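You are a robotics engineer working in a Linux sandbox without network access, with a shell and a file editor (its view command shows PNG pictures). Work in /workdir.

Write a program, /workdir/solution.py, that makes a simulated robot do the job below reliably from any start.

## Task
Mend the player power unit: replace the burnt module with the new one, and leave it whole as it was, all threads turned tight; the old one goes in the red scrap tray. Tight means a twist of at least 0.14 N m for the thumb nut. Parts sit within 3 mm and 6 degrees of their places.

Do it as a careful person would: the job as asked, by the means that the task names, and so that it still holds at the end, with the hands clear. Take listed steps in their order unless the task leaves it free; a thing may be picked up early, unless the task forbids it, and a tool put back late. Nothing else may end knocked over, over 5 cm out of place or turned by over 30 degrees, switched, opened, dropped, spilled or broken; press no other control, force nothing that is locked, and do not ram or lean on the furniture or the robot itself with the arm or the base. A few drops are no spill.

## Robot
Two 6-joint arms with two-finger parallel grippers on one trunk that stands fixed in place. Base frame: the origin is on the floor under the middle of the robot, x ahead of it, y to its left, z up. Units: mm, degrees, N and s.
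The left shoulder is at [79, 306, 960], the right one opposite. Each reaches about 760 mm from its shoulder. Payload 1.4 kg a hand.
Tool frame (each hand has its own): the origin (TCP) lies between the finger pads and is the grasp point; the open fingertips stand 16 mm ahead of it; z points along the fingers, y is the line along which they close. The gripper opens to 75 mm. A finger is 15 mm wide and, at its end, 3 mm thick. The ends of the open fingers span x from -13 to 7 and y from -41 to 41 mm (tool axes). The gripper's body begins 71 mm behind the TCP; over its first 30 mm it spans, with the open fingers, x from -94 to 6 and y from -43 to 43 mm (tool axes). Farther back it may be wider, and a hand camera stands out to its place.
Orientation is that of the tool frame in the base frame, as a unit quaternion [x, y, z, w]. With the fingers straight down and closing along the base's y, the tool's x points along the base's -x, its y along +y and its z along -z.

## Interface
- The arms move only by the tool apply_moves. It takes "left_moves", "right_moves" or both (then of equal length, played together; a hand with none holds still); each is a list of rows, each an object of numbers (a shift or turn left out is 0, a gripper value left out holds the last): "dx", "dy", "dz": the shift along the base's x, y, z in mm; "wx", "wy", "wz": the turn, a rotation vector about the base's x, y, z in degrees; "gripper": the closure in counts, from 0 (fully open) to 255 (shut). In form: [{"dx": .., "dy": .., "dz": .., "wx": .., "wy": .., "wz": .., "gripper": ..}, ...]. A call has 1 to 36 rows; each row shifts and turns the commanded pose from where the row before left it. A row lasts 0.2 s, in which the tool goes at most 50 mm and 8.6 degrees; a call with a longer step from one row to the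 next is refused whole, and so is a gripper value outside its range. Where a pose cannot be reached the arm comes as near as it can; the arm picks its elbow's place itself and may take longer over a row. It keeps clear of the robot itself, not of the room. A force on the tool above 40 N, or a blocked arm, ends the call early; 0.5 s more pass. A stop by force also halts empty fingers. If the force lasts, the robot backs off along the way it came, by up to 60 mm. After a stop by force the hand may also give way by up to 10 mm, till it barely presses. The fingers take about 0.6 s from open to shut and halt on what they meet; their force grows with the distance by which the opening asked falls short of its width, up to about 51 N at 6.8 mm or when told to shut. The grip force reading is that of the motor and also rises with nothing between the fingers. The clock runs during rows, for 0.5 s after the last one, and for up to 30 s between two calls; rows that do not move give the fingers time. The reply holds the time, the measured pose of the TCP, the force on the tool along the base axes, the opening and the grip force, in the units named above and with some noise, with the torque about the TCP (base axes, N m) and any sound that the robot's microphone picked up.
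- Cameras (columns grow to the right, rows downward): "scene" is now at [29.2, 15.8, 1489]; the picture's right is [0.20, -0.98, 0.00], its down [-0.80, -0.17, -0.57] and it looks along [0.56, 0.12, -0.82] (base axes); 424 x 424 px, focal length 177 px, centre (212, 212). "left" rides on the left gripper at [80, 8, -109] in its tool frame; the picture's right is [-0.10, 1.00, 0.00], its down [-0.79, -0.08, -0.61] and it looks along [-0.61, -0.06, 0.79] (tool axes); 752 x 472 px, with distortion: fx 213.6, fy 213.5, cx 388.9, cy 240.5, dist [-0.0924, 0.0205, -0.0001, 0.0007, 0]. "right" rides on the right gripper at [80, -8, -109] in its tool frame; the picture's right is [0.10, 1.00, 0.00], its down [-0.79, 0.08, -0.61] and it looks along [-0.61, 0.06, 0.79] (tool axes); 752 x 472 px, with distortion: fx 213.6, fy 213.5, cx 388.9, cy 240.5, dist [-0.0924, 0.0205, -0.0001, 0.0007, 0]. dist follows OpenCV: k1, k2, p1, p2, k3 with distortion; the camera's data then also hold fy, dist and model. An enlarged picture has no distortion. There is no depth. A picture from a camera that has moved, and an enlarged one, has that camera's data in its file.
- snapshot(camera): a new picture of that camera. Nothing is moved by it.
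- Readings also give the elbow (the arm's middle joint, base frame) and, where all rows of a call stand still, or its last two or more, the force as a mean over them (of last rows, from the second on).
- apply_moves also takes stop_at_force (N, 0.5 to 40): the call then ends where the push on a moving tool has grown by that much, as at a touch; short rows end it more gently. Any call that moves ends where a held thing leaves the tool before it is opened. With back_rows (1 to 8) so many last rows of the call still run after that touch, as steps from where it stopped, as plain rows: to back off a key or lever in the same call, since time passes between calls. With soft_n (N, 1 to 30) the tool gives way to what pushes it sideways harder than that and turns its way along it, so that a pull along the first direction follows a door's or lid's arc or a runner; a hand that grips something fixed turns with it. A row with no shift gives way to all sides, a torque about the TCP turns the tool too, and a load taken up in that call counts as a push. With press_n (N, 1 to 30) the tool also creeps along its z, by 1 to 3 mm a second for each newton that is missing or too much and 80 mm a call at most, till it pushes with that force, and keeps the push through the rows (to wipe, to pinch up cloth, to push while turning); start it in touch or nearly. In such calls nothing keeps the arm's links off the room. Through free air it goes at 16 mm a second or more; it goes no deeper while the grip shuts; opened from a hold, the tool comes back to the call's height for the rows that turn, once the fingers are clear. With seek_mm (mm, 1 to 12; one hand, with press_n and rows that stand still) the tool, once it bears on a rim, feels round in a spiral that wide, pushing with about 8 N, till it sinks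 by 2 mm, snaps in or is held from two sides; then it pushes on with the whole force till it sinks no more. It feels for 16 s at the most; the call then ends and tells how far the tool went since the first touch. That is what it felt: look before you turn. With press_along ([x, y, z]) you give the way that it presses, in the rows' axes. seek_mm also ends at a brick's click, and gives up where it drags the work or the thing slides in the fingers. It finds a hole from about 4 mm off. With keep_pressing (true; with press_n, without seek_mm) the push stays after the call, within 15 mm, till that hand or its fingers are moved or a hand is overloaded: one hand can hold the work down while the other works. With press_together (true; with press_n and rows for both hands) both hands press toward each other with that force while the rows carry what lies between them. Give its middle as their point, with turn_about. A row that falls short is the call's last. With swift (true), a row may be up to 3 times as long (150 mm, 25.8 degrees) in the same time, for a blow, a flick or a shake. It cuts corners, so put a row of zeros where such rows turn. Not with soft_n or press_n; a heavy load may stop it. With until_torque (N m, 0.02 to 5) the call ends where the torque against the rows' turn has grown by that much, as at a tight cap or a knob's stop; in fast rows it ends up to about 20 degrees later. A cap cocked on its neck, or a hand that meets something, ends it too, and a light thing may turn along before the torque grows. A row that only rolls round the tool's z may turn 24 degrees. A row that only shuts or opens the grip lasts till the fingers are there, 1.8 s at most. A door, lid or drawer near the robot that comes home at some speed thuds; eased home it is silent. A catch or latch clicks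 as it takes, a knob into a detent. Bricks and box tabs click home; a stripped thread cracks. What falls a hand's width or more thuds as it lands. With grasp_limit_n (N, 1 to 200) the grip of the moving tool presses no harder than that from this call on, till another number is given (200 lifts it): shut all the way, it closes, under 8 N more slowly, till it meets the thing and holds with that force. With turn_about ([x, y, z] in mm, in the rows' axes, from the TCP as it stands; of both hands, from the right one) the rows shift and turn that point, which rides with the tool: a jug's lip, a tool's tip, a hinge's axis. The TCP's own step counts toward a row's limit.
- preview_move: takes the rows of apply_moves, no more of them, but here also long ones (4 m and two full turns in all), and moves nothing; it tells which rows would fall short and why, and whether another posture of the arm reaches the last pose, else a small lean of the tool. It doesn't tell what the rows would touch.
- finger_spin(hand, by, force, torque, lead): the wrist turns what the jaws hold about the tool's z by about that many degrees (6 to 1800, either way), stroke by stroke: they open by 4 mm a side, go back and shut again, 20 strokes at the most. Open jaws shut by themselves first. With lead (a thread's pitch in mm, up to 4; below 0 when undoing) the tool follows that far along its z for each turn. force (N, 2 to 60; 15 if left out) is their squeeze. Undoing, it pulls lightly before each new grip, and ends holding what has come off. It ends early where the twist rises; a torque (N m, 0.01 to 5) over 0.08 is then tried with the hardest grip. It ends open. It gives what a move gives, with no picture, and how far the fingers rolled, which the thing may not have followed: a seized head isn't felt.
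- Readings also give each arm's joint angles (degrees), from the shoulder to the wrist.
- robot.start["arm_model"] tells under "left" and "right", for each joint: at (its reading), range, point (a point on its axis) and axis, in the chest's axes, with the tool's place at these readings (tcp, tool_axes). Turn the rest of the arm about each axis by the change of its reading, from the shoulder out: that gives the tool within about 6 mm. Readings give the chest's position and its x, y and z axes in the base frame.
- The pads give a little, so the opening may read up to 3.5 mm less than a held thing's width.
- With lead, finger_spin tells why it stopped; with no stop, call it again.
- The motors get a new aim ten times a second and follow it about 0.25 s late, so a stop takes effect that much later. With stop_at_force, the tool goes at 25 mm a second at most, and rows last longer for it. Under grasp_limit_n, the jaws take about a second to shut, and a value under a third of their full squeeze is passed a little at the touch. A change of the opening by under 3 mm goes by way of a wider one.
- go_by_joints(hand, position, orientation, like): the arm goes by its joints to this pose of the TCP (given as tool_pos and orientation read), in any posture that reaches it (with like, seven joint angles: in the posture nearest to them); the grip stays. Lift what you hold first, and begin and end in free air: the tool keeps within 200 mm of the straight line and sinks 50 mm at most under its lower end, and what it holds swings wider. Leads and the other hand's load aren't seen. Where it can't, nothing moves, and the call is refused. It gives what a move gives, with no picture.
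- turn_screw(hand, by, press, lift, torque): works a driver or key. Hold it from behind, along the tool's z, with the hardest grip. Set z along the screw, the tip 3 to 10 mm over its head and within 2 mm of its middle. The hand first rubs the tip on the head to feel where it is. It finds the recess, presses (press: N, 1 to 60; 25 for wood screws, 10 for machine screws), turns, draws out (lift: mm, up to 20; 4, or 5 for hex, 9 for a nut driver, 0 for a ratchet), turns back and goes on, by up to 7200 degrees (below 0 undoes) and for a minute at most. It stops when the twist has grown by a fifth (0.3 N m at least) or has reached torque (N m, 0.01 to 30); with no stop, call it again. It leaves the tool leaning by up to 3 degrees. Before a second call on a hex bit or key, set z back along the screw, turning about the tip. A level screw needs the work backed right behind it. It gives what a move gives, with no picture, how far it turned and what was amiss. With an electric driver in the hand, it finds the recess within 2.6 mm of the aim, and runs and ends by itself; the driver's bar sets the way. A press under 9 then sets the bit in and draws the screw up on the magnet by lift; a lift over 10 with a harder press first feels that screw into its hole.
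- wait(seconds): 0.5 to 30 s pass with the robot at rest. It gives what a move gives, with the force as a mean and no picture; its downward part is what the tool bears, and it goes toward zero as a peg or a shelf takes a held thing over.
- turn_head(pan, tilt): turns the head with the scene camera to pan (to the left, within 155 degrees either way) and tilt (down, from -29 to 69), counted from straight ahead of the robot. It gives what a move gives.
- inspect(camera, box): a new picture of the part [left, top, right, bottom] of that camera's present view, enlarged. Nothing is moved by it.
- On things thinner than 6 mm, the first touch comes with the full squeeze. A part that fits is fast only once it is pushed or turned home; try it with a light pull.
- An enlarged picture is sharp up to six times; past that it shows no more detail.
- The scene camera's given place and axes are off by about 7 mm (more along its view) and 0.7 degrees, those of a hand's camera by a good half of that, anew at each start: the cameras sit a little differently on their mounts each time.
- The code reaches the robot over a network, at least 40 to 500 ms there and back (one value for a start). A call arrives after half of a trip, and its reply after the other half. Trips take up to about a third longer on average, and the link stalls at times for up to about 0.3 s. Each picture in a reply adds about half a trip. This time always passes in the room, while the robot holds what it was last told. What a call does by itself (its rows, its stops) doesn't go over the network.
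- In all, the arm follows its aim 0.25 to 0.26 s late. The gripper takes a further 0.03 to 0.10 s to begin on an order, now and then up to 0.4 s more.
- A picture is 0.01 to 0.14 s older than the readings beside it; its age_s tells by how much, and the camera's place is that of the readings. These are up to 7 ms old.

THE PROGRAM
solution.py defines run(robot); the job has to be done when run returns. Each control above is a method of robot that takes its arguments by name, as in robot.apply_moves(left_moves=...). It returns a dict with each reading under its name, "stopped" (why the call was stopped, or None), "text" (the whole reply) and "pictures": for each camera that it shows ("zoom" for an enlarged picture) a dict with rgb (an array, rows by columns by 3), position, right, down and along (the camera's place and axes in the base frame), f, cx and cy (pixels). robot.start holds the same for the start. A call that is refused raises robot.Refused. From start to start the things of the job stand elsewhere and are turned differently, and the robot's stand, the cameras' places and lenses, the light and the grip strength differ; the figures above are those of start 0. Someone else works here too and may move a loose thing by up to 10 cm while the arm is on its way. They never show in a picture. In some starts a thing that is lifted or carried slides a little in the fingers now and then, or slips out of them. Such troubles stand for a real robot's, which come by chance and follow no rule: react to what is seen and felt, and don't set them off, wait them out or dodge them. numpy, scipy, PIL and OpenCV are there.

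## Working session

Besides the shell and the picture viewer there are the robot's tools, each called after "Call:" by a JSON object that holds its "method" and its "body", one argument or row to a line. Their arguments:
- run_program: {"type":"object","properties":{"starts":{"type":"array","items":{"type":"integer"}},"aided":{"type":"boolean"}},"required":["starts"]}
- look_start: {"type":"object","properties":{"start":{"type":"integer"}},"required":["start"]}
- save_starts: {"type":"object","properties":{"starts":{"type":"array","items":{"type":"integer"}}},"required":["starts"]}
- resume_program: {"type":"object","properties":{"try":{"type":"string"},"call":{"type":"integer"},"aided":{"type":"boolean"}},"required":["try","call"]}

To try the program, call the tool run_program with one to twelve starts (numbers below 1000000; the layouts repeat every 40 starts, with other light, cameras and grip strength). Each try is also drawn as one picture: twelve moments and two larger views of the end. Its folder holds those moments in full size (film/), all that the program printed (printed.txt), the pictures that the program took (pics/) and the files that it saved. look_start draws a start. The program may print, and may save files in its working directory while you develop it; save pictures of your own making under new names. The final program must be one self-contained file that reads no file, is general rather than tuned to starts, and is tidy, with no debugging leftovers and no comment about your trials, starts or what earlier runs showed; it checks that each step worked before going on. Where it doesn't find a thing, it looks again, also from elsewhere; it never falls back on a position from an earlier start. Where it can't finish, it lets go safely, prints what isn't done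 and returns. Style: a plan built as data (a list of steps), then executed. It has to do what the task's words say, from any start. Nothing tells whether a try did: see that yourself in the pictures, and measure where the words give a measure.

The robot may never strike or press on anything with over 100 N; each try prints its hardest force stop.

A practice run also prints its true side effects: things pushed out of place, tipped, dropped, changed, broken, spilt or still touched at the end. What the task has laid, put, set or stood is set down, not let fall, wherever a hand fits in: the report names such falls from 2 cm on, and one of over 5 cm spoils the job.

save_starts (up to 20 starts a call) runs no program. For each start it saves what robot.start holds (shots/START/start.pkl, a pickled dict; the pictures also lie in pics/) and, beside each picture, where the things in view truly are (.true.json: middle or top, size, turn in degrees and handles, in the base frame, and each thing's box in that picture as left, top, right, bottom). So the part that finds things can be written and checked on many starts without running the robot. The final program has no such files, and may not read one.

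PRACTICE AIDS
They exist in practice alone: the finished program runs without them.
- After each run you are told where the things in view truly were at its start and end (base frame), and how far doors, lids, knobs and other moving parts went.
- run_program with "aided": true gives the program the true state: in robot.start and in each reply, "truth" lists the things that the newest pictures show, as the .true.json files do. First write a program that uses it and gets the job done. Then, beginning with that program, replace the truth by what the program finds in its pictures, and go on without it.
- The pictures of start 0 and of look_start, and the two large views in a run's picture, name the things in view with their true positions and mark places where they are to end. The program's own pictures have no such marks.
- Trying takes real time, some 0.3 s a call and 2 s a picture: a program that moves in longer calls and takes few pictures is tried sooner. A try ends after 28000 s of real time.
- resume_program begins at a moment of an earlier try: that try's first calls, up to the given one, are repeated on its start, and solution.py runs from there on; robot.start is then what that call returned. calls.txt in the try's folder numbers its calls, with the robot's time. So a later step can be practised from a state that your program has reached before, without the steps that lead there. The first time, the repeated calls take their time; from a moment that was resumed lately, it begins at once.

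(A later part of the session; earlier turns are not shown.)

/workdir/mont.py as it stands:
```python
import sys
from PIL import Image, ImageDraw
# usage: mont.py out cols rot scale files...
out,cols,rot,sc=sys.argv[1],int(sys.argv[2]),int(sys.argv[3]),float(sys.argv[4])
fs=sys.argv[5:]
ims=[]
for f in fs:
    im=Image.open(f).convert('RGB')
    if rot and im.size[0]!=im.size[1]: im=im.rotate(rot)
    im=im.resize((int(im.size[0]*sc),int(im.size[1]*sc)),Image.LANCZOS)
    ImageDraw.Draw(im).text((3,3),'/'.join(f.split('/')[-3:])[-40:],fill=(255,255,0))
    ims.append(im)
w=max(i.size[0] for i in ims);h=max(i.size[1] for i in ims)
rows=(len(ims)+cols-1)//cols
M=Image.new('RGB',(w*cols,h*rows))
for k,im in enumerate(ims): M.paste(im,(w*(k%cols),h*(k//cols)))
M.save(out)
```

View /workdir/v.png

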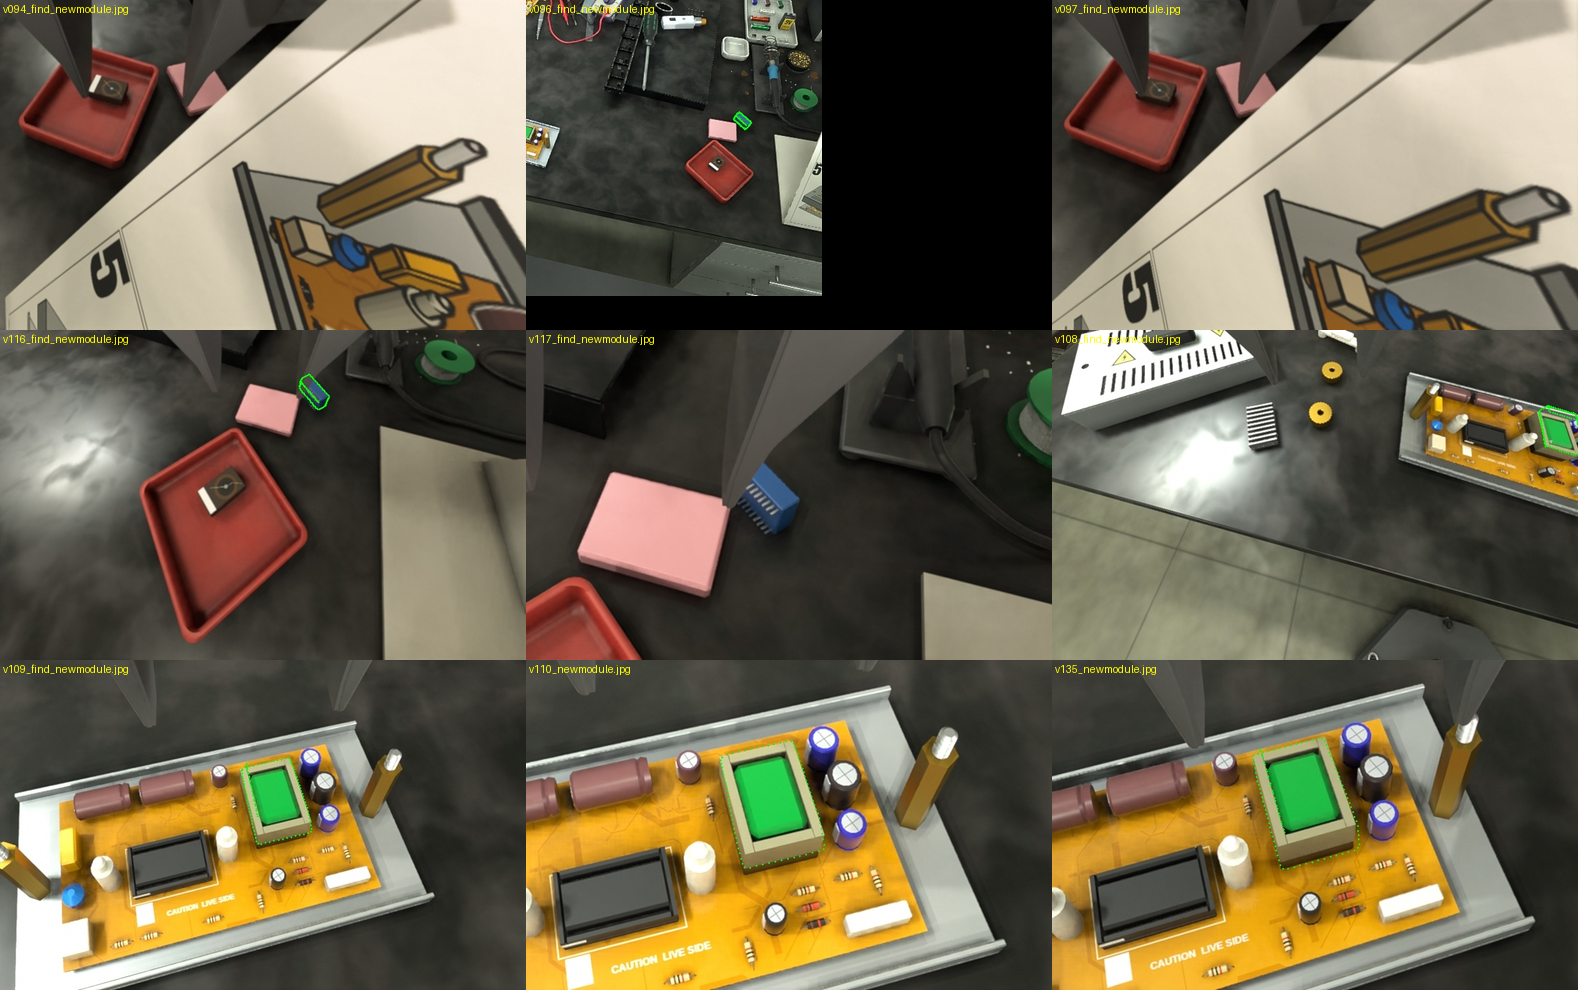

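```bash
cd /workdir; grep -n "=====\|!!!!!\|DROPPED" runs/037_start1000/log.txt | cut -c1-200; awk '/===== 5/{f=1} f' runs/037_start1000/log.txt | cut -c1-170 | head -70
```

```text
1:===== 0 ('survey',)   0.0 #0 19:39:48 cpu 1
12:===== 1 ('draw_near',)  23.4 #10 19:40:37 cpu 20
30:===== 2 ('unscrew', 'left nut')  55.2 #27 19:41:14 cpu 23
91:   DROPPED left nut [([78.0, 0.0, 59.0], 0, 0.0)]
92:!!!!! unscrew left nut: the left arm DROP TEST row 3 of 16
113:   DROPPED left nut [([78.0, 0.0, 59.0], 0, 0.0)]
114:!!!!! unscrew left nut: the left arm DROP TEST row 5 of 11
150:!!!!! unscrew left nut: the left nut is not to be found
185:!!!!! unscrew left nut: the left nut is not to be found
220:!!!!! unscrew left nut: the left nut is not to be found
257:!!!!! unscrew left nut: the left nut is not to be found
258:===== 3 ('unscrew', 'right nut') 562.0 #250 19:51:20 cpu 113
328:   DROPPED right nut [([-142.0, -67.0, 7.0], 0, -139.0)]
329:!!!!! unscrew right nut: the left arm DROP TEST row 13 of 17
337:===== 4 ('take_off', 'cover') 709.4 #318 19:55:05 cpu 129
356:===== 5 ('take_off', 'clamp') 745.6 #336 19:55:50 cpu 135
386:===== 6 ('take_off', 'heat sink') 802.5 #365 19:57:18 cpu 147
396:!!!!! take_off heat sink: the fingers closed to 28.0 mm on the heat sink, which is 25 wide
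420:!!!!! take_off heat sink: the fingers closed to 17.7 mm on the heat sink, which is 25 wide
443:!!!!! take_off heat sink: the fingers closed to 17.4 mm on the heat sink, which is 25 wide
468:!!!!! take_off heat sink: the fingers closed to 18.0 mm on the heat sink, which is 25 wide
492:!!!!! take_off heat sink: the fingers closed to 17.7 mm on the heat sink, which is 25 wide
515:!!!!! take_off heat sink: the fingers closed to 17.5 mm on the heat sink, which is 25 wide
541:!!!!! take_off heat sink: the fingers closed to 18.2 mm on the heat sink, which is 25 wide
===== 5 ('take_off', 'clamp') 745.6 #336 19:55:50 cpu 135
751.4 #337 l travel<stand_back U [-185.8 -229.   225.6] F [0.2, 0.1, 0.3] op 57.5   
756.5 #338 r travel<hold_unit U [ 64.6 -16.6 126.7] F [-0.4, 0.2, 0.8] op 40.0   
756.5 #339 v121_fingers r sc 0.94 n 114 d [0.3 0.4 0. ] [-0.1 -0.   0. ] 0.4s
756.5 #340 v122_case r sc 0.90 n 344 d [-2.1  7.6 -9.1] [-0.4 -1.1  0.6] 3.3s
763.5 #341 r travel<hold_unit U [34.8  5.6 69.5] F [-0.4, -1.6, 0.8] op 0.0   
763.5 #342 v123_case r sc 0.88 n 295 d [-4.7 -1.6  4.2] [0.  0.2 0.3] 0.9s
766.5 #343 r settle<hold_unit U [32.9  6.  38.8] F [-1.3, -2.1, 0.2] op 0.0   
768.1 #344 r sink<hold_unit U [28.4  7.6 34.2] F [-0.3, -1.1, 0.9] op 0.0   
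769.5 #345 r push<hold_unit U [27.8  8.  34. ] F [-0.3, -0.3, 1.7] op 0.0 lead -22.1  
771.0 #346 r push<hold_unit U [27.3  8.1 32.5] F [-0.7, -0.6, 3.9] op 0.0 lead -54.0  
775.2 #347 l travel<close_in U [-19.3  -5.4  80.2] F [0.6, -0.3, 0.3] op 24.6   
775.2 #348 v124_case l sc 0.93 n 305 d [ 2.4 -1.  -0.5] [-0.3 -0.3 -0.3] 1.4s
778.5 #349 l settle<close_in U [-21.4  -6.3  57.4] F [0.8, 0.0, -0.3] op 24.6   
778.5 #350 v125_case l sc 0.95 n 278 d [-0.4  0.1  0.3] [-0.   0.   0.1] 0.2s
780.6 #351 l settle<close_in U [-19.4  -5.4  45.9] F [-0.7, 0.3, 0.4] op 24.6   
782.7 #352 l grip<shut_on U [-18.9  -5.9  46.8] F [1.4, 2.2, 2.3] op 10.0   
784.2 #353 l push<draw_off U [-18.7  -5.5  47.3] F [0.6, 0.8, -0.9] op 10.0 lead 7.3  
785.6 #354 l push<draw_off U [-19.3  -4.8  52. ] F [0.4, 0.0, -0.3] op 10.0 lead 11.1  ['heard: pop']
786.7 #355 l draw_off<free U [-17.9  -5.1  56.8] F [0.0, -0.5, -0.6] op 10.0   
788.1 #356 l draw_off<free U [-18.7  -6.2  69.3] F [-0.6, 0.2, -0.8] op 9.9   
788.1 #357 v126_clamp l sc 0.89 n 57 d [ 0.4 -0.3  0.4] [-0.3  0.6  0.3] 0.6s
794.8 #358 l travel<set_down U [-170.3   64.1   36.4] F [-1.4, -1.3, -0.1] op 9.9   
794.8 #359 v127_clamp l sc 1.00 n 55 d [ 0.9 -0.2 -0.2] [-0.2  0.2 -0.2] 0.3s
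797.0 #360 l set_down<lay_down U [-172.7   65.1   20. ] F [0.4, 0.2, -0.3] op 9.9   
798.2 #361 l sink<set_down U [-172.7   65.1   17.3] F [-0.5, 0.3, 2.6] op 9.9   
799.7 #362 l push<set_down U [-171.7   65.4   18. ] F [0.9, 0.8, 1.4] op 9.9 lead -1.9  
800.9 #363 l grip<let_go U [-172.9   64.9   17.5] F [-0.2, 1.0, 0.1] op 24.7 lead -2.6  
802.5 #364 l shift<let_go U [-170.8   65.7   54.6] F [1.8, 0.1, -0.5] op 24.7   
802.5 #365 v128_clamp l sc 1.00 n 119 d [-0.9  0.7  0.9] [ 0.   0.2 -0. ] 1.4s
===== 6 ('take_off', 'heat sink') 802.5 #365 19:57:18 cpu 147
809.6 #366 l travel<close_in U [-24.2  -5.5  67.4] F [0.9, 0.8, 0.2] op 38.9   
809.6 #367 v129_case l sc 0.95 n 284 d [ 0.3 -0.6 -0.6] [-0.2 -0.1 -0. ] 0.7s
812.1 #368 l settle<close_in U [-18.8  -6.9  46.5] F [0.4, 0.1, 0.2] op 38.9   
812.1 #369 v130_case l sc 0.96 n 257 d [ 0.6 -0.2 -0.3] [-0.1  0.  -0. ] 0.1s
814.2 #370 l settle<close_in U [-19.4  -3.9  35.9] F [-0.2, 0.1, 1.1] op 38.8   
815.3 #371 l settle<close_in U [-21.2  -3.8  35.8] F [2.0, -0.1, 0.4] op 38.8   
816.3 #372 l settle<close_in U [-19.8  -3.7  35.6] F [0.6, -0.1, -0.7] op 38.8   
817.4 #373 l settle<close_in U [-19.6  -4.   34.3] F [0.9, -0.3, 0.1] op 38.8   
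823.2 #374 l grip<shut_on U [-19.8  -1.2  35.4] F [-0.4, 0.7, 1.7] op 28.0   
!!!!! take_off heat sink: the fingers closed to 28.0 mm on the heat sink, which is 25 wide
824.5 #375 l grip<withdraw U [-19.3  -5.6  35.3] F [0.6, -0.4, 0.3] op 42.1   
826.0 #376 l withdraw<recover U [-19.  -10.4  67.8] F [-0.9, -0.7, -0.5] op 42.2   
827.4 #377 r push<withdraw U [26.1  9.1 35.2] F [0.3, -0.2, 0.2] op 0.0   
828.9 #378 r withdraw<recover U [26.3 10.  69.6] F [-0.7, -0.8, 0.0] op 0.0   
833.4 #379 l travel<stand_back U [-187.2 -229.8  225.9] F [1.2, -0.4, 0.9] op 42.2   
835.6 #380 r travel<hold_unit U [ 62.9 -17.5 125.5] F [0.5, 1.4, -0.4] op 39.9   
835.6 #381 v131_fingers r sc 0.96 n 114 d [ 0.1 -0.  -0.2] [ 0.  -0.1 -0. ] 0.1s
835.6 #382 v132_case r sc 0.91 n 329 d [ 1.5 -1.  -2.7] [-0.2 -0.3  0.1] 0.8s
839.9 #383 r travel<hold_unit U [33.6  4.6 74.5] F [-0.7, -0.4, 0.1] op 0.0   
839.9 #384 v133_case r sc 0.90 n 310 d [-1.1  1.6  1.9] [ 0.1  0.1 -0. ] 0.7s
842.7 #385 r settle<hold_unit U [34.   5.6 37.1] F [0.4, -1.3, 0.7] op 0.0   
844.4 #386 r sink<hold_unit U [27.9  8.9 34.6] F [-1.0, -2.4, 1.3] op 0.0   
845.9 #387 r push<hold_unit U [25.9  8.9 34.4] F [0.2, -1.4, 2.5] op 0.0 lead -22.1  
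847.3 #388 r push<hold_unit U [24.3  9.  33. ] F [-0.8, -2.2, 4.6] op 0.0 lead -54.3  
851.8 #389 l travel<close_in U [-18.5  -6.5  67.5] F [0.1, 0.1, -0.2] op 39.1   
851.8 #390 v134_case l sc 0.94 n 282 d [-0.7  1.3  0.3] [0.1 0.  0.3] 0.2s
853.8 #391 l settle<close_in U [-19.9  -5.8  46.8] F [0.5, 0.1, 0.7] op 39.1   
853.8 #392 v135_case l sc 0.95 n 253 d [-1.4  0.2  0.3] [0.1 0.  0.2] 0.3s
855.9 #393 l settle<close_in U [-19.8  -5.1  43.1] F [-0.5, 0.3, 4.5] op 38.8   
856.9 #394 l settle<close_in U [-19.6  -5.4  42.4] F [-1.1, 0.8, 8.3] op 38.9   
858.0 #395 l settle<close_in U [-17.9  -4.8  41.8] F [-3.0, 1.1, 13.9] op 39.0   
859.0 #396 l settle<close_in U [-19.3  -4.5  41.4] F [-4.4, 0.2, 13.4] op 39.0   
860.2 #397 l grip<shut_on U [-19.7   5.2  41.6] F [-1.6, -0.1, 10.7] op 17.7   
!!!!! take_off heat sink: the fingers closed to 17.7 mm on the heat sink, which is 25 wide
861.7 #398 l withdraw<recover U [-22.7  -6.7  52.4] F [0.6, 0.0, -0.9] op 17.9   
863.1 #399 r push<withdraw U [24.3 11.1 35.2] F [-0.1, -1.5, 0.1] op 0.0   
864.6 #400 r withdraw<recover U [22.8 11.5 65.8] F [0.0, -0.2, -0.4] op 0.0   
869.1 #401 l travel<stand_back U [-189.3 -229.1  227.1] F [0.6, -0.3, 1.1] op 17.9   
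871.3 #402 r travel<hold_unit U [ 63.  -18.1 126.3] F [0.5, 1.9, -0.8] op 40.1   
```

```bash
cd /workdir/runs/037_start1000; python3 ../../mont.py /workdir/v.png 3 0 0.72 v125_*.jpg v126_*.jpg v129_*.jpg v130_*.jpg v134_*.jpg v135_*.jpg; sed -n 372,378p calls.txt | cut -c1-250; awk '/===== 2/{f=1} /===== 3/{f=0} f' log.txt | grep -v "None" | cut -c1-170 | sed -n '58,200p' | grep -v "travel<look\|travel<stand"
```

```text
372 816.3 s apply_moves
373 817.4 s apply_moves
374 823.2 s apply_moves
375 824.5 s apply_moves
376 826.0 s apply_moves
377 827.4 s apply_moves
378 828.9 s apply_moves
170.6 #79 v023_leftnut l sc 0.95 n 40 d [-0.1 -0.4 -1.1] [ 0.9 -0.4 -0.2] 0.2s
170.6 #79 v024_leftnut l sc 0.51 n 67 d [-0.2  0.4  0.3] [-0.  -3.2  0.1] 0.4s
175.0 #80 l travel<set_down U [-97.  -49.5  86.2] F [-2.6, -0.7, -0.4] op 29.2   
177.2 #81 l travel<set_down U [-98.  -49.7  86.3] F [0.3, 0.2, 0.4] op 14.2   
   DROPPED left nut [([78.0, 0.0, 59.0], 0, 0.0)]
!!!!! unscrew left nut: the left arm DROP TEST row 3 of 16
179.2 #83 l withdraw<recover U [-98.9 -49.1 120.2] F [0.7, -0.4, -0.7] op 14.2   
182.1 #85 v025_find_leftnut l (array([415., 308., 811.]), 'yaw -3 tilt 0') 2.1s
182.1 #86 v026_find_leftnut l (array([415., 308., 811.]), 'yaw -3 tilt 0') 2.0s
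182.1 #87 v027_leftnut l sc 0.95 n 66 d [ 0.1 -0.1 -0.2] [-0.6 -0.2 -0. ] 1.3s
182.1 #87 v028_leftnut l sc 0.64 n 94 d [0.3 0.  0. ] [-0.1 -1.1  0.5] 1.6s
      off left nut on_seat [  2.95 -48.75  -0.07] tilt 0.7 [([78.0, 0.0, 59.0], 0, 0.0)]
192.7 #88 l travel<close_in U [-73.5 -49.   93.9] F [-0.2, -0.2, -0.3] op 35.4   
192.7 #89 v029_leftnut l sc 0.97 n 66 d [ 0.5 -1.6 -0.4] [-0.   0.1  0.4] 1.2s
192.7 #89 v030_leftnut l sc 0.63 n 94 d [0.7 1.7 0.4] [ 0.2 -1.1 -0.1] 1.5s
197.3 #90 l settle<close_in U [-72.7 -48.8  71.9] F [-0.2, 0.7, 0.4] op 35.4   
197.3 #91 v031_leftnut l sc 0.97 n 66 d [ 0.3  0.4 -0.1] [0.1 0.1 0.3] 0.7s
197.3 #91 v032_leftnut l sc 0.63 n 94 d [ 0.4 -0.4  0.1] [ 0.  -0.2 -0.1] 1.0s
200.9 #92 l settle<close_in U [-75.  -47.6  60.6] F [0.2, 0.8, -0.6] op 35.4   
202.2 #93 l grip<shut_on U [-74.4 -48.9  59.1] F [-2.4, -0.5, 0.3] op 20.6   
203.5 #94 l shift<pick U [-74.2 -50.1  72.6] F [0.4, -0.5, -0.3] op 20.6   
203.5 #95 v033_leftnut l sc 0.93 n 40 d [-0.4  0.3 -0.3] [-0.3 -0.4 -0.3] 0.2s
203.5 #95 v034_leftnut l sc 0.51 n 68 d [-0.2 -0.2 -0.4] [ 0.7 -3.5  0.1] 0.2s
207.4 #96 l travel<set_down U [-151.3  -73.1   74.4] F [-0.1, 0.2, -0.5] op 29.5   ['heard: thud, thud']
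209.6 #97 l travel<set_down U [-151.4  -72.7   74.2] F [-1.0, 0.0, 1.0] op 14.7   ['heard: thud']
   DROPPED left nut [([78.0, 0.0, 59.0], 0, 0.0)]
!!!!! unscrew left nut: the left arm DROP TEST row 5 of 11
211.5 #99 l withdraw<recover U [-151.6  -74.5  108.3] F [0.6, 0.3, 0.1] op 14.7   
218.5 #106 v036_find_leftnut s (array([447., 150., 827.]), 'yaw 50 tilt 68') 1.3s
!!!!! unscrew left nut: the left nut is not to be found
308.9 #143 v051_find_leftnut s (array([443., 150., 828.]), 'yaw 108 tilt 90') 1.0s
!!!!! unscrew left nut: the left nut is not to be found
395.5 #180 v066_find_leftnut s (array([449., 152., 826.]), 'yaw 111 tilt 82') 1.2s
!!!!! unscrew left nut: the left nut is not to be found
481.9 #217 v081_find_leftnut s (array([443., 150., 828.]), 'yaw 108 tilt 90') 0.6s
514.7 #229 v086_find_leftnut l (array([528.,  93., 762.]), 'yaw 117 tilt 90') 1.2s
!!!!! unscrew left nut: the left nut is not to be found
```

View /workdir/v.png

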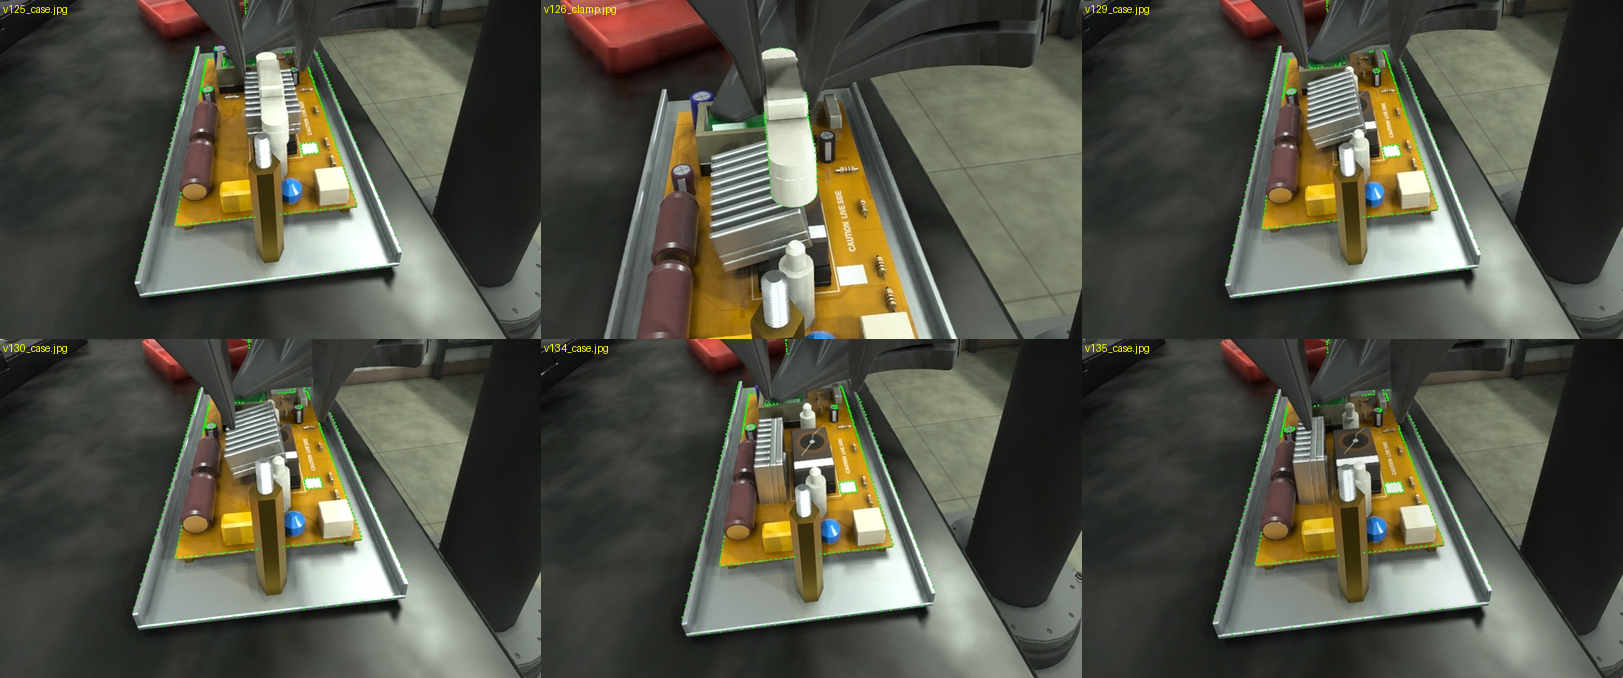

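```bash
cd /workdir; tail -n 28 runs/037_start25/log.txt | cut -c1-170; echo; grep -n "=====\|!!!!!\|DROPPED" runs/037_start1002/log.txt | cut -c1-200;  awk '/===== 5/{f=1} /===== 6/{f=0} f' runs/037_start1002/log.txt | cut -c1-170 | grep -v "travel<look\|travel<stand" | sed -n '24,200p' | grep -v "None 0\.[0-4]s"
```

```text
754.0 #387 v136_newmodule r sc 0.64 n 36 d [-14.2 -18.5 -38. ] [ 3.9 -0.7  1.7] 2.0s
!!!!! fit new module: the new module does not show where it lay
757.5 #388 r withdraw<recover U [ 28.7   2.5 117.5] F [-1.2, -2.8, -0.5] op 46.0   
760.8 #389 l travel<look_from_above U [  -2.3 -115.5   99.4] F [0.0, 0.1, 0.6] op 50.2   
760.8 #390 v137_find_newmodule l None 0.1s
766.7 #391 r travel<stand_back U [ 590.  -145.6  227.2] F [-0.7, 0.7, -1.4] op 46.0   
769.7 #392 l travel<stand_back U [-187.7 -184.   228. ] F [0.6, -0.1, -0.8] op 50.2   
769.7 #396 v138_find_newmodule s None 2.0s
769.7 #396 v139_find_newmodule s (array([ 538., -242.,  755.]), 'yaw -132 tilt 90') 2.3s
777.1 #397 r travel<look_from_above U [472.9  74.8 103. ] F [-0.1, 0.3, 0.1] op 49.7   
777.1 #398 v140_find_newmodule r None 2.0s
781.4 #399 r travel<look_from_above U [416.7 111.7  97.6] F [0.3, -0.2, 0.0] op 49.7   
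781.4 #400 v141_find_newmodule r (array([ 535., -238.,  755.]), 'yaw -129 tilt 90') 1.2s
781.4 #401 v142_find_newmodule r None 1.0s
786.2 #402 r travel<look_from_above U [265.1 100.5  97.9] F [0.4, 0.5, -0.4] op 49.7   
786.2 #403 v143_find_newmodule r None 0.1s
790.6 #404 r travel<stand_back U [ 592.1 -148.1  230. ] F [0.0, 0.9, 0.5] op 49.7   
794.8 #405 l travel<look_from_above U [123.   87.3  96.3] F [0.6, 0.2, 0.7] op 50.2   
794.8 #406 v144_find_newmodule l None 0.1s
797.4 #407 l travel<look_from_above U [-34.1  65.4  96.5] F [1.4, -1.0, 0.3] op 50.2   
797.4 #408 v145_find_newmodule l (array([423., 208., 775.]), 'yaw 164 tilt 33') 2.0s
801.5 #409 l travel<look_from_above U [ 16.1  16.8 125.5] F [0.7, 0.2, 0.8] op 50.2   
801.5 #411 v146_find_newmodule l (array([414., 204., 799.]), 'yaw 173 tilt 161') 2.1s
801.5 #412 v147_newmodule l sc 0.74 n 102 d [-0.4 -0.   0.6] [ 0.   0.2 -0.1] 2.1s
      off new module on_seat [40.09 18.06 45.67] tilt 160.7 [([455.0, 176.0, 10.0], 90)]
809.9 #413 l travel<stand_back U [-189.8 -186.5  228.7] F [0.9, 0.1, 1.2] op 50.2   
!!!!! fit new module: no clear way for the left arm
!!!!! fit new module: no clear way for the left arm

1:===== 0 ('survey',)   0.0 #0 19:39:48 cpu 1
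14:===== 1 ('draw_near',)  18.5 #10 19:40:22 cpu 15
29:===== 2 ('unscrew', 'left nut')  46.5 #24 19:41:00 cpu 17
97:===== 3 ('unscrew', 'right nut') 161.4 #83 19:43:32 cpu 29
175:===== 4 ('take_off', 'cover') 288.9 #152 19:46:33 cpu 45
188:   DROPPED cover [([-222.0, 34.0, 27.0], 0)]
189:!!!!! take_off cover: the left arm DROP TEST row 9 of 16
196:===== 5 ('take_off', 'clamp') 328.7 #171 19:47:47 cpu 71
221:   DROPPED clamp [([-64.0, -35.0, 27.0], 95)]
222:!!!!! take_off clamp: the left arm DROP TEST row 6 of 18
263:!!!!! take_off clamp: the clamp is not to be found
267:!!!!! take_off clamp: the clamp does not show where it lay
308:!!!!! take_off clamp: the clamp is not to be found
309:===== 6 ('take_off', 'heat sink') 643.4 #288 19:54:52 cpu 198
333:   DROPPED heat sink [([-179.0, -70.0, 6.0], 0)]
334:!!!!! take_off heat sink: the left arm DROP TEST row 13 of 18
343:===== 7 ('scrap', 'burnt module') 693.2 #319 19:56:31 cpu 221
370:   DROPPED burnt module [([-57.0, 137.0, 7.0], 180)]
371:!!!!! scrap burnt module: the left arm DROP TEST row 5 of 16
436:!!!!! scrap burnt module: the fingers closed to 25.1 mm on the burnt module, which is 32 wide
449:!!!!! scrap burnt module: the fingers closed to 25.7 mm on the burnt module, which is 32 wide
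492:!!!!! scrap burnt module: the fingers closed to 25.9 mm on the burnt module, which is 32 wide
538:!!!!! scrap burnt module: the fingers closed to 25.8 mm on the burnt module, which is 32 wide
551:!!!!! scrap burnt module: the fingers closed to 25.4 mm on the burnt module, which is 32 wide
565:!!!!! scrap burnt module: the fingers closed to 26.4 mm on the burnt module, which is 32 wide
384.9 #195 l travel<set_down U [-126.2  -41.7  111.6] F [0.0, 0.8, 0.6] op 4.1   
   DROPPED clamp [([-64.0, -35.0, 27.0], 95)]
!!!!! take_off clamp: the left arm DROP TEST row 6 of 18
386.4 #197 r push<withdraw U [28.9  8.  35. ] F [0.3, -0.1, -1.1] op 0.2   
387.7 #198 r withdraw<recover U [31.2  8.8 65.6] F [0.7, 0.9, -2.1] op 0.2   
390.2 #200 v061_find_clamp l None 2.2s
400.9 #206 v062_find_clamp s (array([741., 260., 757.]), 'yaw 9 tilt 165') 3.8s
409.7 #208 v063_find_clamp l (array([738., 265., 757.]), 'yaw 4 tilt 165') 1.2s
409.7 #209 v064_find_clamp l None 1.3s
420.1 #212 v065_find_clamp r None 4.5s
427.2 #214 v066_find_clamp r None 6.3s
442.1 #217 v067_find_clamp l None 3.6s
448.2 #219 v068_find_clamp l None 1.0s
461.6 #226 v071_find_clamp r None 6.7s
470.7 #228 v072_find_clamp r None 5.1s
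484.5 #231 v073_find_clamp l None 2.5s
489.6 #233 v074_find_clamp l (array([468., 212., 758.]), 'yaw 75 tilt 16') 3.0s
495.1 #236 v075_find_clamp l None 6.5s
504.8 #238 v076_find_clamp l None 2.9s
510.3 #240 v077_find_clamp l None 1.0s
!!!!! take_off clamp: the clamp is not to be found
523.4 #242 l travel<close_in U [ 9.3 32.8 49.3] F [-2.2, 0.8, 0.1] op 25.6   
523.4 #243 v078_clamp l sc 0.62 n 52 d [22.9  4.8  8.8] [-2.3  0.3  6. ] 1.9s
!!!!! take_off clamp: the clamp does not show where it lay
526.8 #244 l withdraw<recover U [10.1 33.4 84.7] F [-1.5, 0.0, -0.7] op 25.6   
529.6 #246 v079_find_clamp l None 5.4s
539.0 #251 v080_find_clamp s (array([741., 260., 757.]), 'yaw -171 tilt 165') 3.0s
546.9 #253 v081_find_clamp l (array([740., 265., 757.]), 'yaw 5 tilt 164') 1.1s
546.9 #254 v082_find_clamp l None 1.1s
557.0 #257 v083_find_clamp r None 5.5s
565.1 #259 v084_find_clamp r None 6.5s
580.5 #262 v085_find_clamp l None 3.9s
587.1 #264 v086_find_clamp l None 1.0s
600.2 #271 v089_find_clamp r None 6.0s
608.5 #273 v090_find_clamp r None 4.2s
621.4 #276 v091_find_clamp l None 0.8s
624.9 #278 v092_find_clamp l (array([262., 336., 757.]), 'yaw 91 tilt 0') 4.2s
631.4 #281 v093_find_clamp l None 1.2s
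635.2 #283 v094_find_clamp l (array([460., 543., 756.]), 'yaw 27 tilt 96') 2.9s
!!!!! take_off clamp: the clamp is not to be found
```

```bash
cd /workdir/runs/037_start1002; python3 ../../mont.py /workdir/v.png 3 0 0.72 v061_*.jpg v063_*.jpg v074_*.jpg v076_*.jpg v092_*.jpg v094_*.jpg ../037_start1000/v036*.jpg ../037_start1000/v086*.jpg $(ls v*burntmodule.jpg | tail -1); ls ../037_start1000/v0[89]*; awk '/===== 7/{f=1} f' log.txt | cut -c1-170 | sed -n '28,96p' | grep -v "travel<look\|travel<stand"
```

```text
../037_start1000/v080_find_leftnut.jpg
../037_start1000/v080_find_leftnut.pkl
../037_start1000/v081_find_leftnut.jpg
../037_start1000/v081_find_leftnut.pkl
../037_start1000/v082_find_leftnut.jpg
../037_start1000/v082_find_leftnut.pkl
../037_start1000/v083_find_leftnut.jpg
../037_start1000/v083_find_leftnut.pkl
../037_start1000/v084_find_leftnut.jpg
../037_start1000/v084_find_leftnut.pkl
../037_start1000/v085_find_leftnut.jpg
../037_start1000/v085_find_leftnut.pkl
../037_start1000/v086_find_leftnut.jpg
../037_start1000/v086_find_leftnut.pkl
../037_start1000/v087_find_leftnut.jpg
../037_start1000/v087_find_leftnut.pkl
../037_start1000/v088_find_leftnut.jpg
../037_start1000/v088_find_leftnut.pkl
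../037_start1000/v089_find_leftnut.jpg
../037_start1000/v089_find_leftnut.pkl
../037_start1000/v090_find_leftnut.jpg
../037_start1000/v090_find_leftnut.pkl
../037_start1000/v091_find_leftnut.jpg
../037_start1000/v091_find_leftnut.pkl
../037_start1000/v092_find_leftnut.jpg
../037_start1000/v092_find_leftnut.pkl
../037_start1000/v093_find_leftnut.jpg
../037_start1000/v093_find_leftnut.pkl
../037_start1000/v094_find_leftnut.jpg
../037_start1000/v094_find_leftnut.pkl
../037_start1000/v095_find_leftnut.jpg
../037_start1000/v095_find_leftnut.pkl
../037_start1000/v096_cover.jpg
../037_start1000/v096_cover.pkl
../037_start1000/v097_cover.jpg
../037_start1000/v097_cover.pkl
../037_start1000/v098_cover.jpg
../037_start1000/v098_cover.pkl
../037_start1000/v099_rightnut.jpg
../037_start1000/v099_rightnut.pkl
   DROPPED burnt module [([-57.0, 137.0, 7.0], 180)]
!!!!! scrap burnt module: the left arm DROP TEST row 5 of 16
752.4 #348 v112_find_burntmodule l None 2.8s
759.6 #353 v113_find_burntmodule s (array([704., 126., 755.]), 'yaw 10 tilt 13') 10.2s
774.9 #355 v114_find_burntmodule l None 0.2s
783.1 #358 v115_find_burntmodule r (array([ 426., -215.,  763.]), 'yaw 91 tilt 90') 6.7s
783.1 #359 v116_find_burntmodule r None 1.2s
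793.4 #361 v117_find_burntmodule r (array([592.,   8., 756.]), 'yaw 85 tilt 180') 4.2s
799.9 #364 v118_find_burntmodule r (array([617.,  58., 756.]), 'yaw 170 tilt 180') 4.9s
799.9 #365 v119_burntmodule r sc 0.56 n 100 d [-0.3 -2.5 -0.1] [-0.   0.1 -5.6] 1.9s
815.8 #368 v120_find_burntmodule l None 4.7s
823.2 #370 v121_find_burntmodule l (array([453., 272., 778.]), 'yaw 174 tilt 180') 13.2s
823.2 #371 v122_find_burntmodule l (array([469., 259., 759.]), 'yaw -93 tilt 90') 17.3s
823.2 #372 v123_burntmodule l sc 0.91 n 33 d [-7.7 -2.  -0.5] [-0.1  1.3  2.4] 1.8s
      off burnt module on_seat [-18.98  29.79  -3.01] tilt 90.1 [([-57.0, 137.0, 7.0], 180)]
823.2 #373 v124_tray l sc 0.72 n 40 d [-5.4  6.3 -9.1] [-0.6 -0.5 -1. ] 1.6s
865.2 #376 v125_find_tray r None 0.2s
869.1 #381 v126_find_tray s None 0.2s
869.1 #381 v127_find_tray s None 0.6s
869.1 #381 v128_find_tray s (array([ 384., -213.,  759.]), 'yaw -179 tilt 0') 0.6s
874.9 #383 v129_find_tray r None 0.1s
877.2 #385 v130_find_tray r (array([ 375., -230.,  759.]), 'yaw 91 tilt 0') 0.7s
879.8 #388 v131_find_tray r None 0.2s
882.9 #390 v132_find_tray r None 0.1s
891.7 #393 v133_find_tray l None 0.1s
894.5 #395 v134_find_tray l None 1.2s
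898.4 #397 v135_find_tray l None 0.1s
901.2 #399 v136_find_tray l None 0.2s
908.1 #402 v137_find_tray r (array([ 373., -227.,  759.]), 'yaw 91 tilt 0') 0.6s
908.1 #403 v138_find_tray r (array([ 372., -227.,  759.]), 'yaw 91 tilt 0') 0.7s
908.1 #404 v139_tray r sc 0.81 n 118 d [ 0.2 -2.5 -2.6] [ 4.3  0.2 -0. ] 2.1s
921.0 #406 l travel<close_in U [-38.6  34.9  56.6] F [0.1, -0.2, 1.0] op 45.7   
921.0 #407 v140_burntmodule l sc 0.93 n 28 d [-4.2  1.9  2.9] [-0.2 -0.8  0.2] 1.4s
923.9 #408 l settle<close_in U [-40.7  30.3  34.3] F [-2.5, 0.2, 0.4] op 45.7   
924.8 #409 l settle<close_in U [-43.1  31.7  35.3] F [0.5, 0.5, -1.1] op 45.7   
925.6 #410 l settle<close_in U [-41.7  33.   35. ] F [-0.6, -0.1, 0.1] op 45.7   
925.6 #411 v141_burntmodule l sc 1.00 n 21 d [ 6.3 -1.2 -1.5] [ 0.1  0.  -0.5] 0.5s
927.5 #412 l settle<close_in U [-37.9  32.4  25.6] F [-0.7, 0.9, 2.5] op 45.7   
928.3 #413 l settle<close_in U [-38.3  32.5  25.5] F [-0.5, 0.3, -0.3] op 45.7   
929.2 #414 l settle<close_in U [-37.5  32.7  25.4] F [0.2, 1.0, 3.1] op 45.7   
930.2 #415 l grip<shut_on U [-38.7  33.3  27.9] F [0.3, 0.9, 3.4] op 25.1   
!!!!! scrap burnt module: the fingers closed to 25.1 mm on the burnt module, which is 32 wide
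931.5 #416 l withdraw<recover U [-38.5  34.   56.3] F [-0.1, 0.6, -1.0] op 24.8   
931.5 #417 v142_tray l sc 0.75 n 120 d [-10.7  -1.2   2.1] [-3.8  0.1 -1.6] 2.0s
```

View /workdir/v.png

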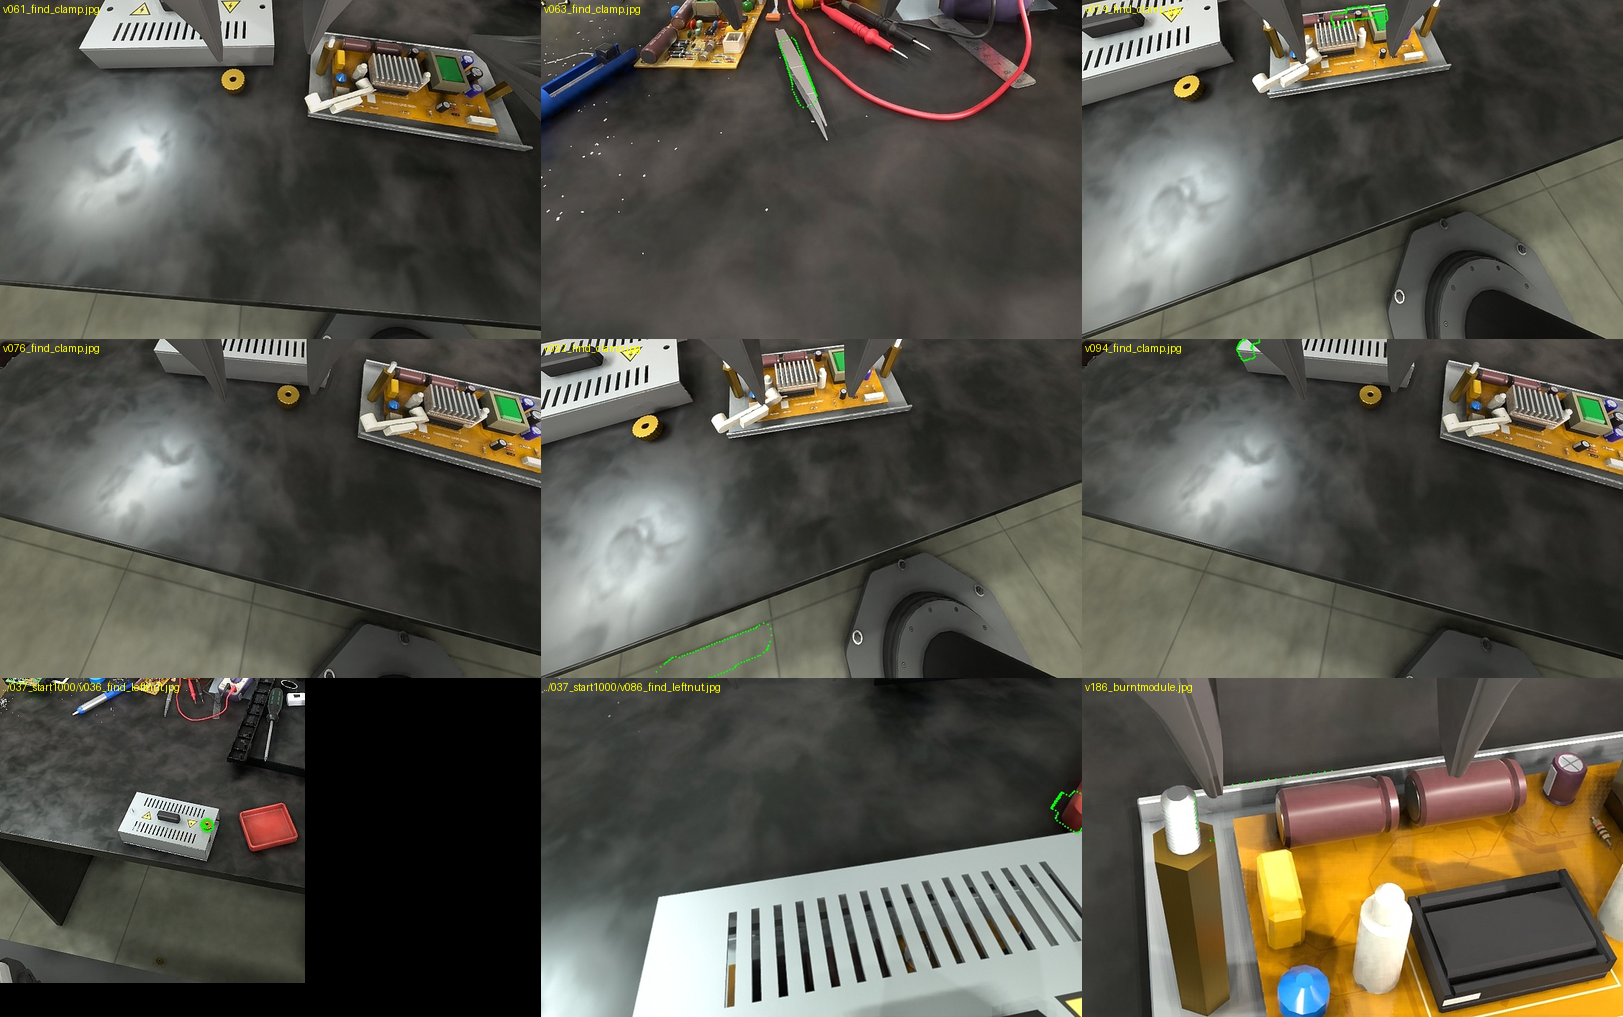

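```bash
cd /workdir; grep -l "slipped\|leaves the tool\|left the\|out of the fingers" runs/*/log.txt runs/*/printed.txt 2>/dev/null; for f in $(grep -l "slipped\|leaves the tool\|left the\|out of the fingers" runs/*/log.txt); do echo "## $f"; grep -B4 -A1 "slipped\|leaves the tool\|left the\|out of the fingers" $f | cut -c1-260 | head -24; done; ls runs | tr '\n' ' '
```

```text
runs/027_start34/log.txt
runs/032_start0/log.txt
runs/032_start2/log.txt
runs/027_start34/printed.txt
runs/032_start0/printed.txt
runs/032_start2/printed.txt
## runs/027_start34/log.txt
271.8 #158 l grip<shut_on U [77.3  0.8 68.9] F [1.4, 0.1, 1.4] op 20.6  
273.1 #159 l push<draw_off U [77.3  2.9 73.4] F [-2.3, 0.5, -0.1] op 20.6  
274.4 #160 l draw_off<unscrew U [78.2 -1.3 87.9] F [-0.4, 0.9, -1.2] op 20.6  
274.4 #161 v046_rightnut l sc 0.98 n 42 d [ 0.5 -0.  -0.1] [-0.6 -1.9 -0.2] 0.1s
279.0 #162 l travel<set_down U [-173.4  -71.6   83.7] F [1.0, 0.1, 0.1] op 14.1 stopped in row 17 (left hand): the held thing left the tool; the commanded pose is now the measured one 
Traceback (most recent call last):
--
    self.call("apply_moves", **{self.name + "_moves": rows[first:first + 36]}, **options)
    ~~~~~~~~~^^^^^^^^^^^^^^^^^^^^^^^^^^^^^^^^^^^^^^^^^^^^^^^^^^^^^^^^^^^^^^^^^^^^^^^^^^^^
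  File "/workdir/src/50_arm.py", line 109, in call
    raise Setback(f"the {self.name} arm {reply['stopped']}")
core.Setback: the left arm stopped in row 17 (left hand): the held thing left the tool; the commanded pose is now the measured one

## runs/032_start0/log.txt
881.1 #429 l grip<shut_on U [-164.   -17.     9.9] F [-1.5, -0.4, -0.1] op 20.5   
882.4 #430 l shift<pick U [-163.4  -16.6   23.4] F [-2.2, -1.8, 0.2] op 20.5   
882.4 #431 v139_leftnut l sc 1.00 n 45 d [ 0.2  0.6 -1.4] [-1.7 -0.3 -0.4] 0.1s
882.4 #432 v140_leftnut l sc 0.96 n 49 d [ 0.2  0.  -0. ] [-0.4 -0.  -0.2] 0.1s
886.5 #433 l travel<offer U [-152.7  -14.1  115.1] F [-1.3, 0.0, 0.3] op 14.7  stopped in row 7 (left hand): the held thing left the tool; the commanded pose is now the measured one 
!!!!! screw_on left nut: the left arm stopped in row 7 (left hand): the held thing left the tool; the commanded pose is now the measured one
888.5 #434 l travel<look_from_above U [-154.1  -13.9   98.4] F [0.4, -1.7, 0.6] op 50.4   
## runs/032_start2/log.txt
887.0 #457 v153_cover l sc 0.99 n 524 d [-2.1 -0.6  0.1] [-0.  -0.   0.3] 1.3s
890.1 #458 l settle<close_in U [-258.2  -38.6   46.3] F [0.0, 1.4, 0.7] op 58.1   
891.9 #459 l grip<shut_on U [-258.   -39.7   45.4] F [-0.3, 0.2, 0.3] op 43.5   
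893.1 #460 l shift<pick U [-257.6  -41.1   68.2] F [0.6, 0.7, -0.9] op 33.8   
!!!!! fit cover: the cover has slipped out of the fingers
894.1 #461 l withdraw<recover U [-258.3  -39.9   69.3] F [-0.2, -0.4, 0.2] op 36.4  stopped in row 1 (left hand): the held thing left the tool; the commanded pose is now the measured one 
!!!!! fit cover: the left arm stopped in row 1 (left hand): the held thing left the tool; the commanded pose is now the measured one
895.7 #462 l withdraw<recover U [-257.4  -41.5  101.6] F [0.3, -0.7, 0.4] op 36.4   
002_start1 004_start0 005_start0 006_start27 007_start27 008_start27 009_start27 010_start27 011_start27 012_start27 013_start27 014_start27 015_start15 015_start16 015_start25 015_start3 015_start33 015_start34 015_start36 015_start9 016_start27 017_start27 018_start27 019_start1 019_start11 019_start2 019_start31 020_start1 020_start11 020_start2 020_start31 021_start27 022_start27 023_start14 023_start15 023_start25 023_start29 023_start32 023_start33 023_start34 023_start36 024_start0 024_start31 024_start34 024_start9 025_start0 026_start0 027_start0 027_start25 027_start34 027_start4 028_start0 029_start0 030_start0 031_start0 032_start0 032_start2 032_start3 032_start7 033_start3 034_start0 034_start3 035_start0 035_start3 036_start0 036_start3 037_start1 037_start1000 037_start1002 037_start25 
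```

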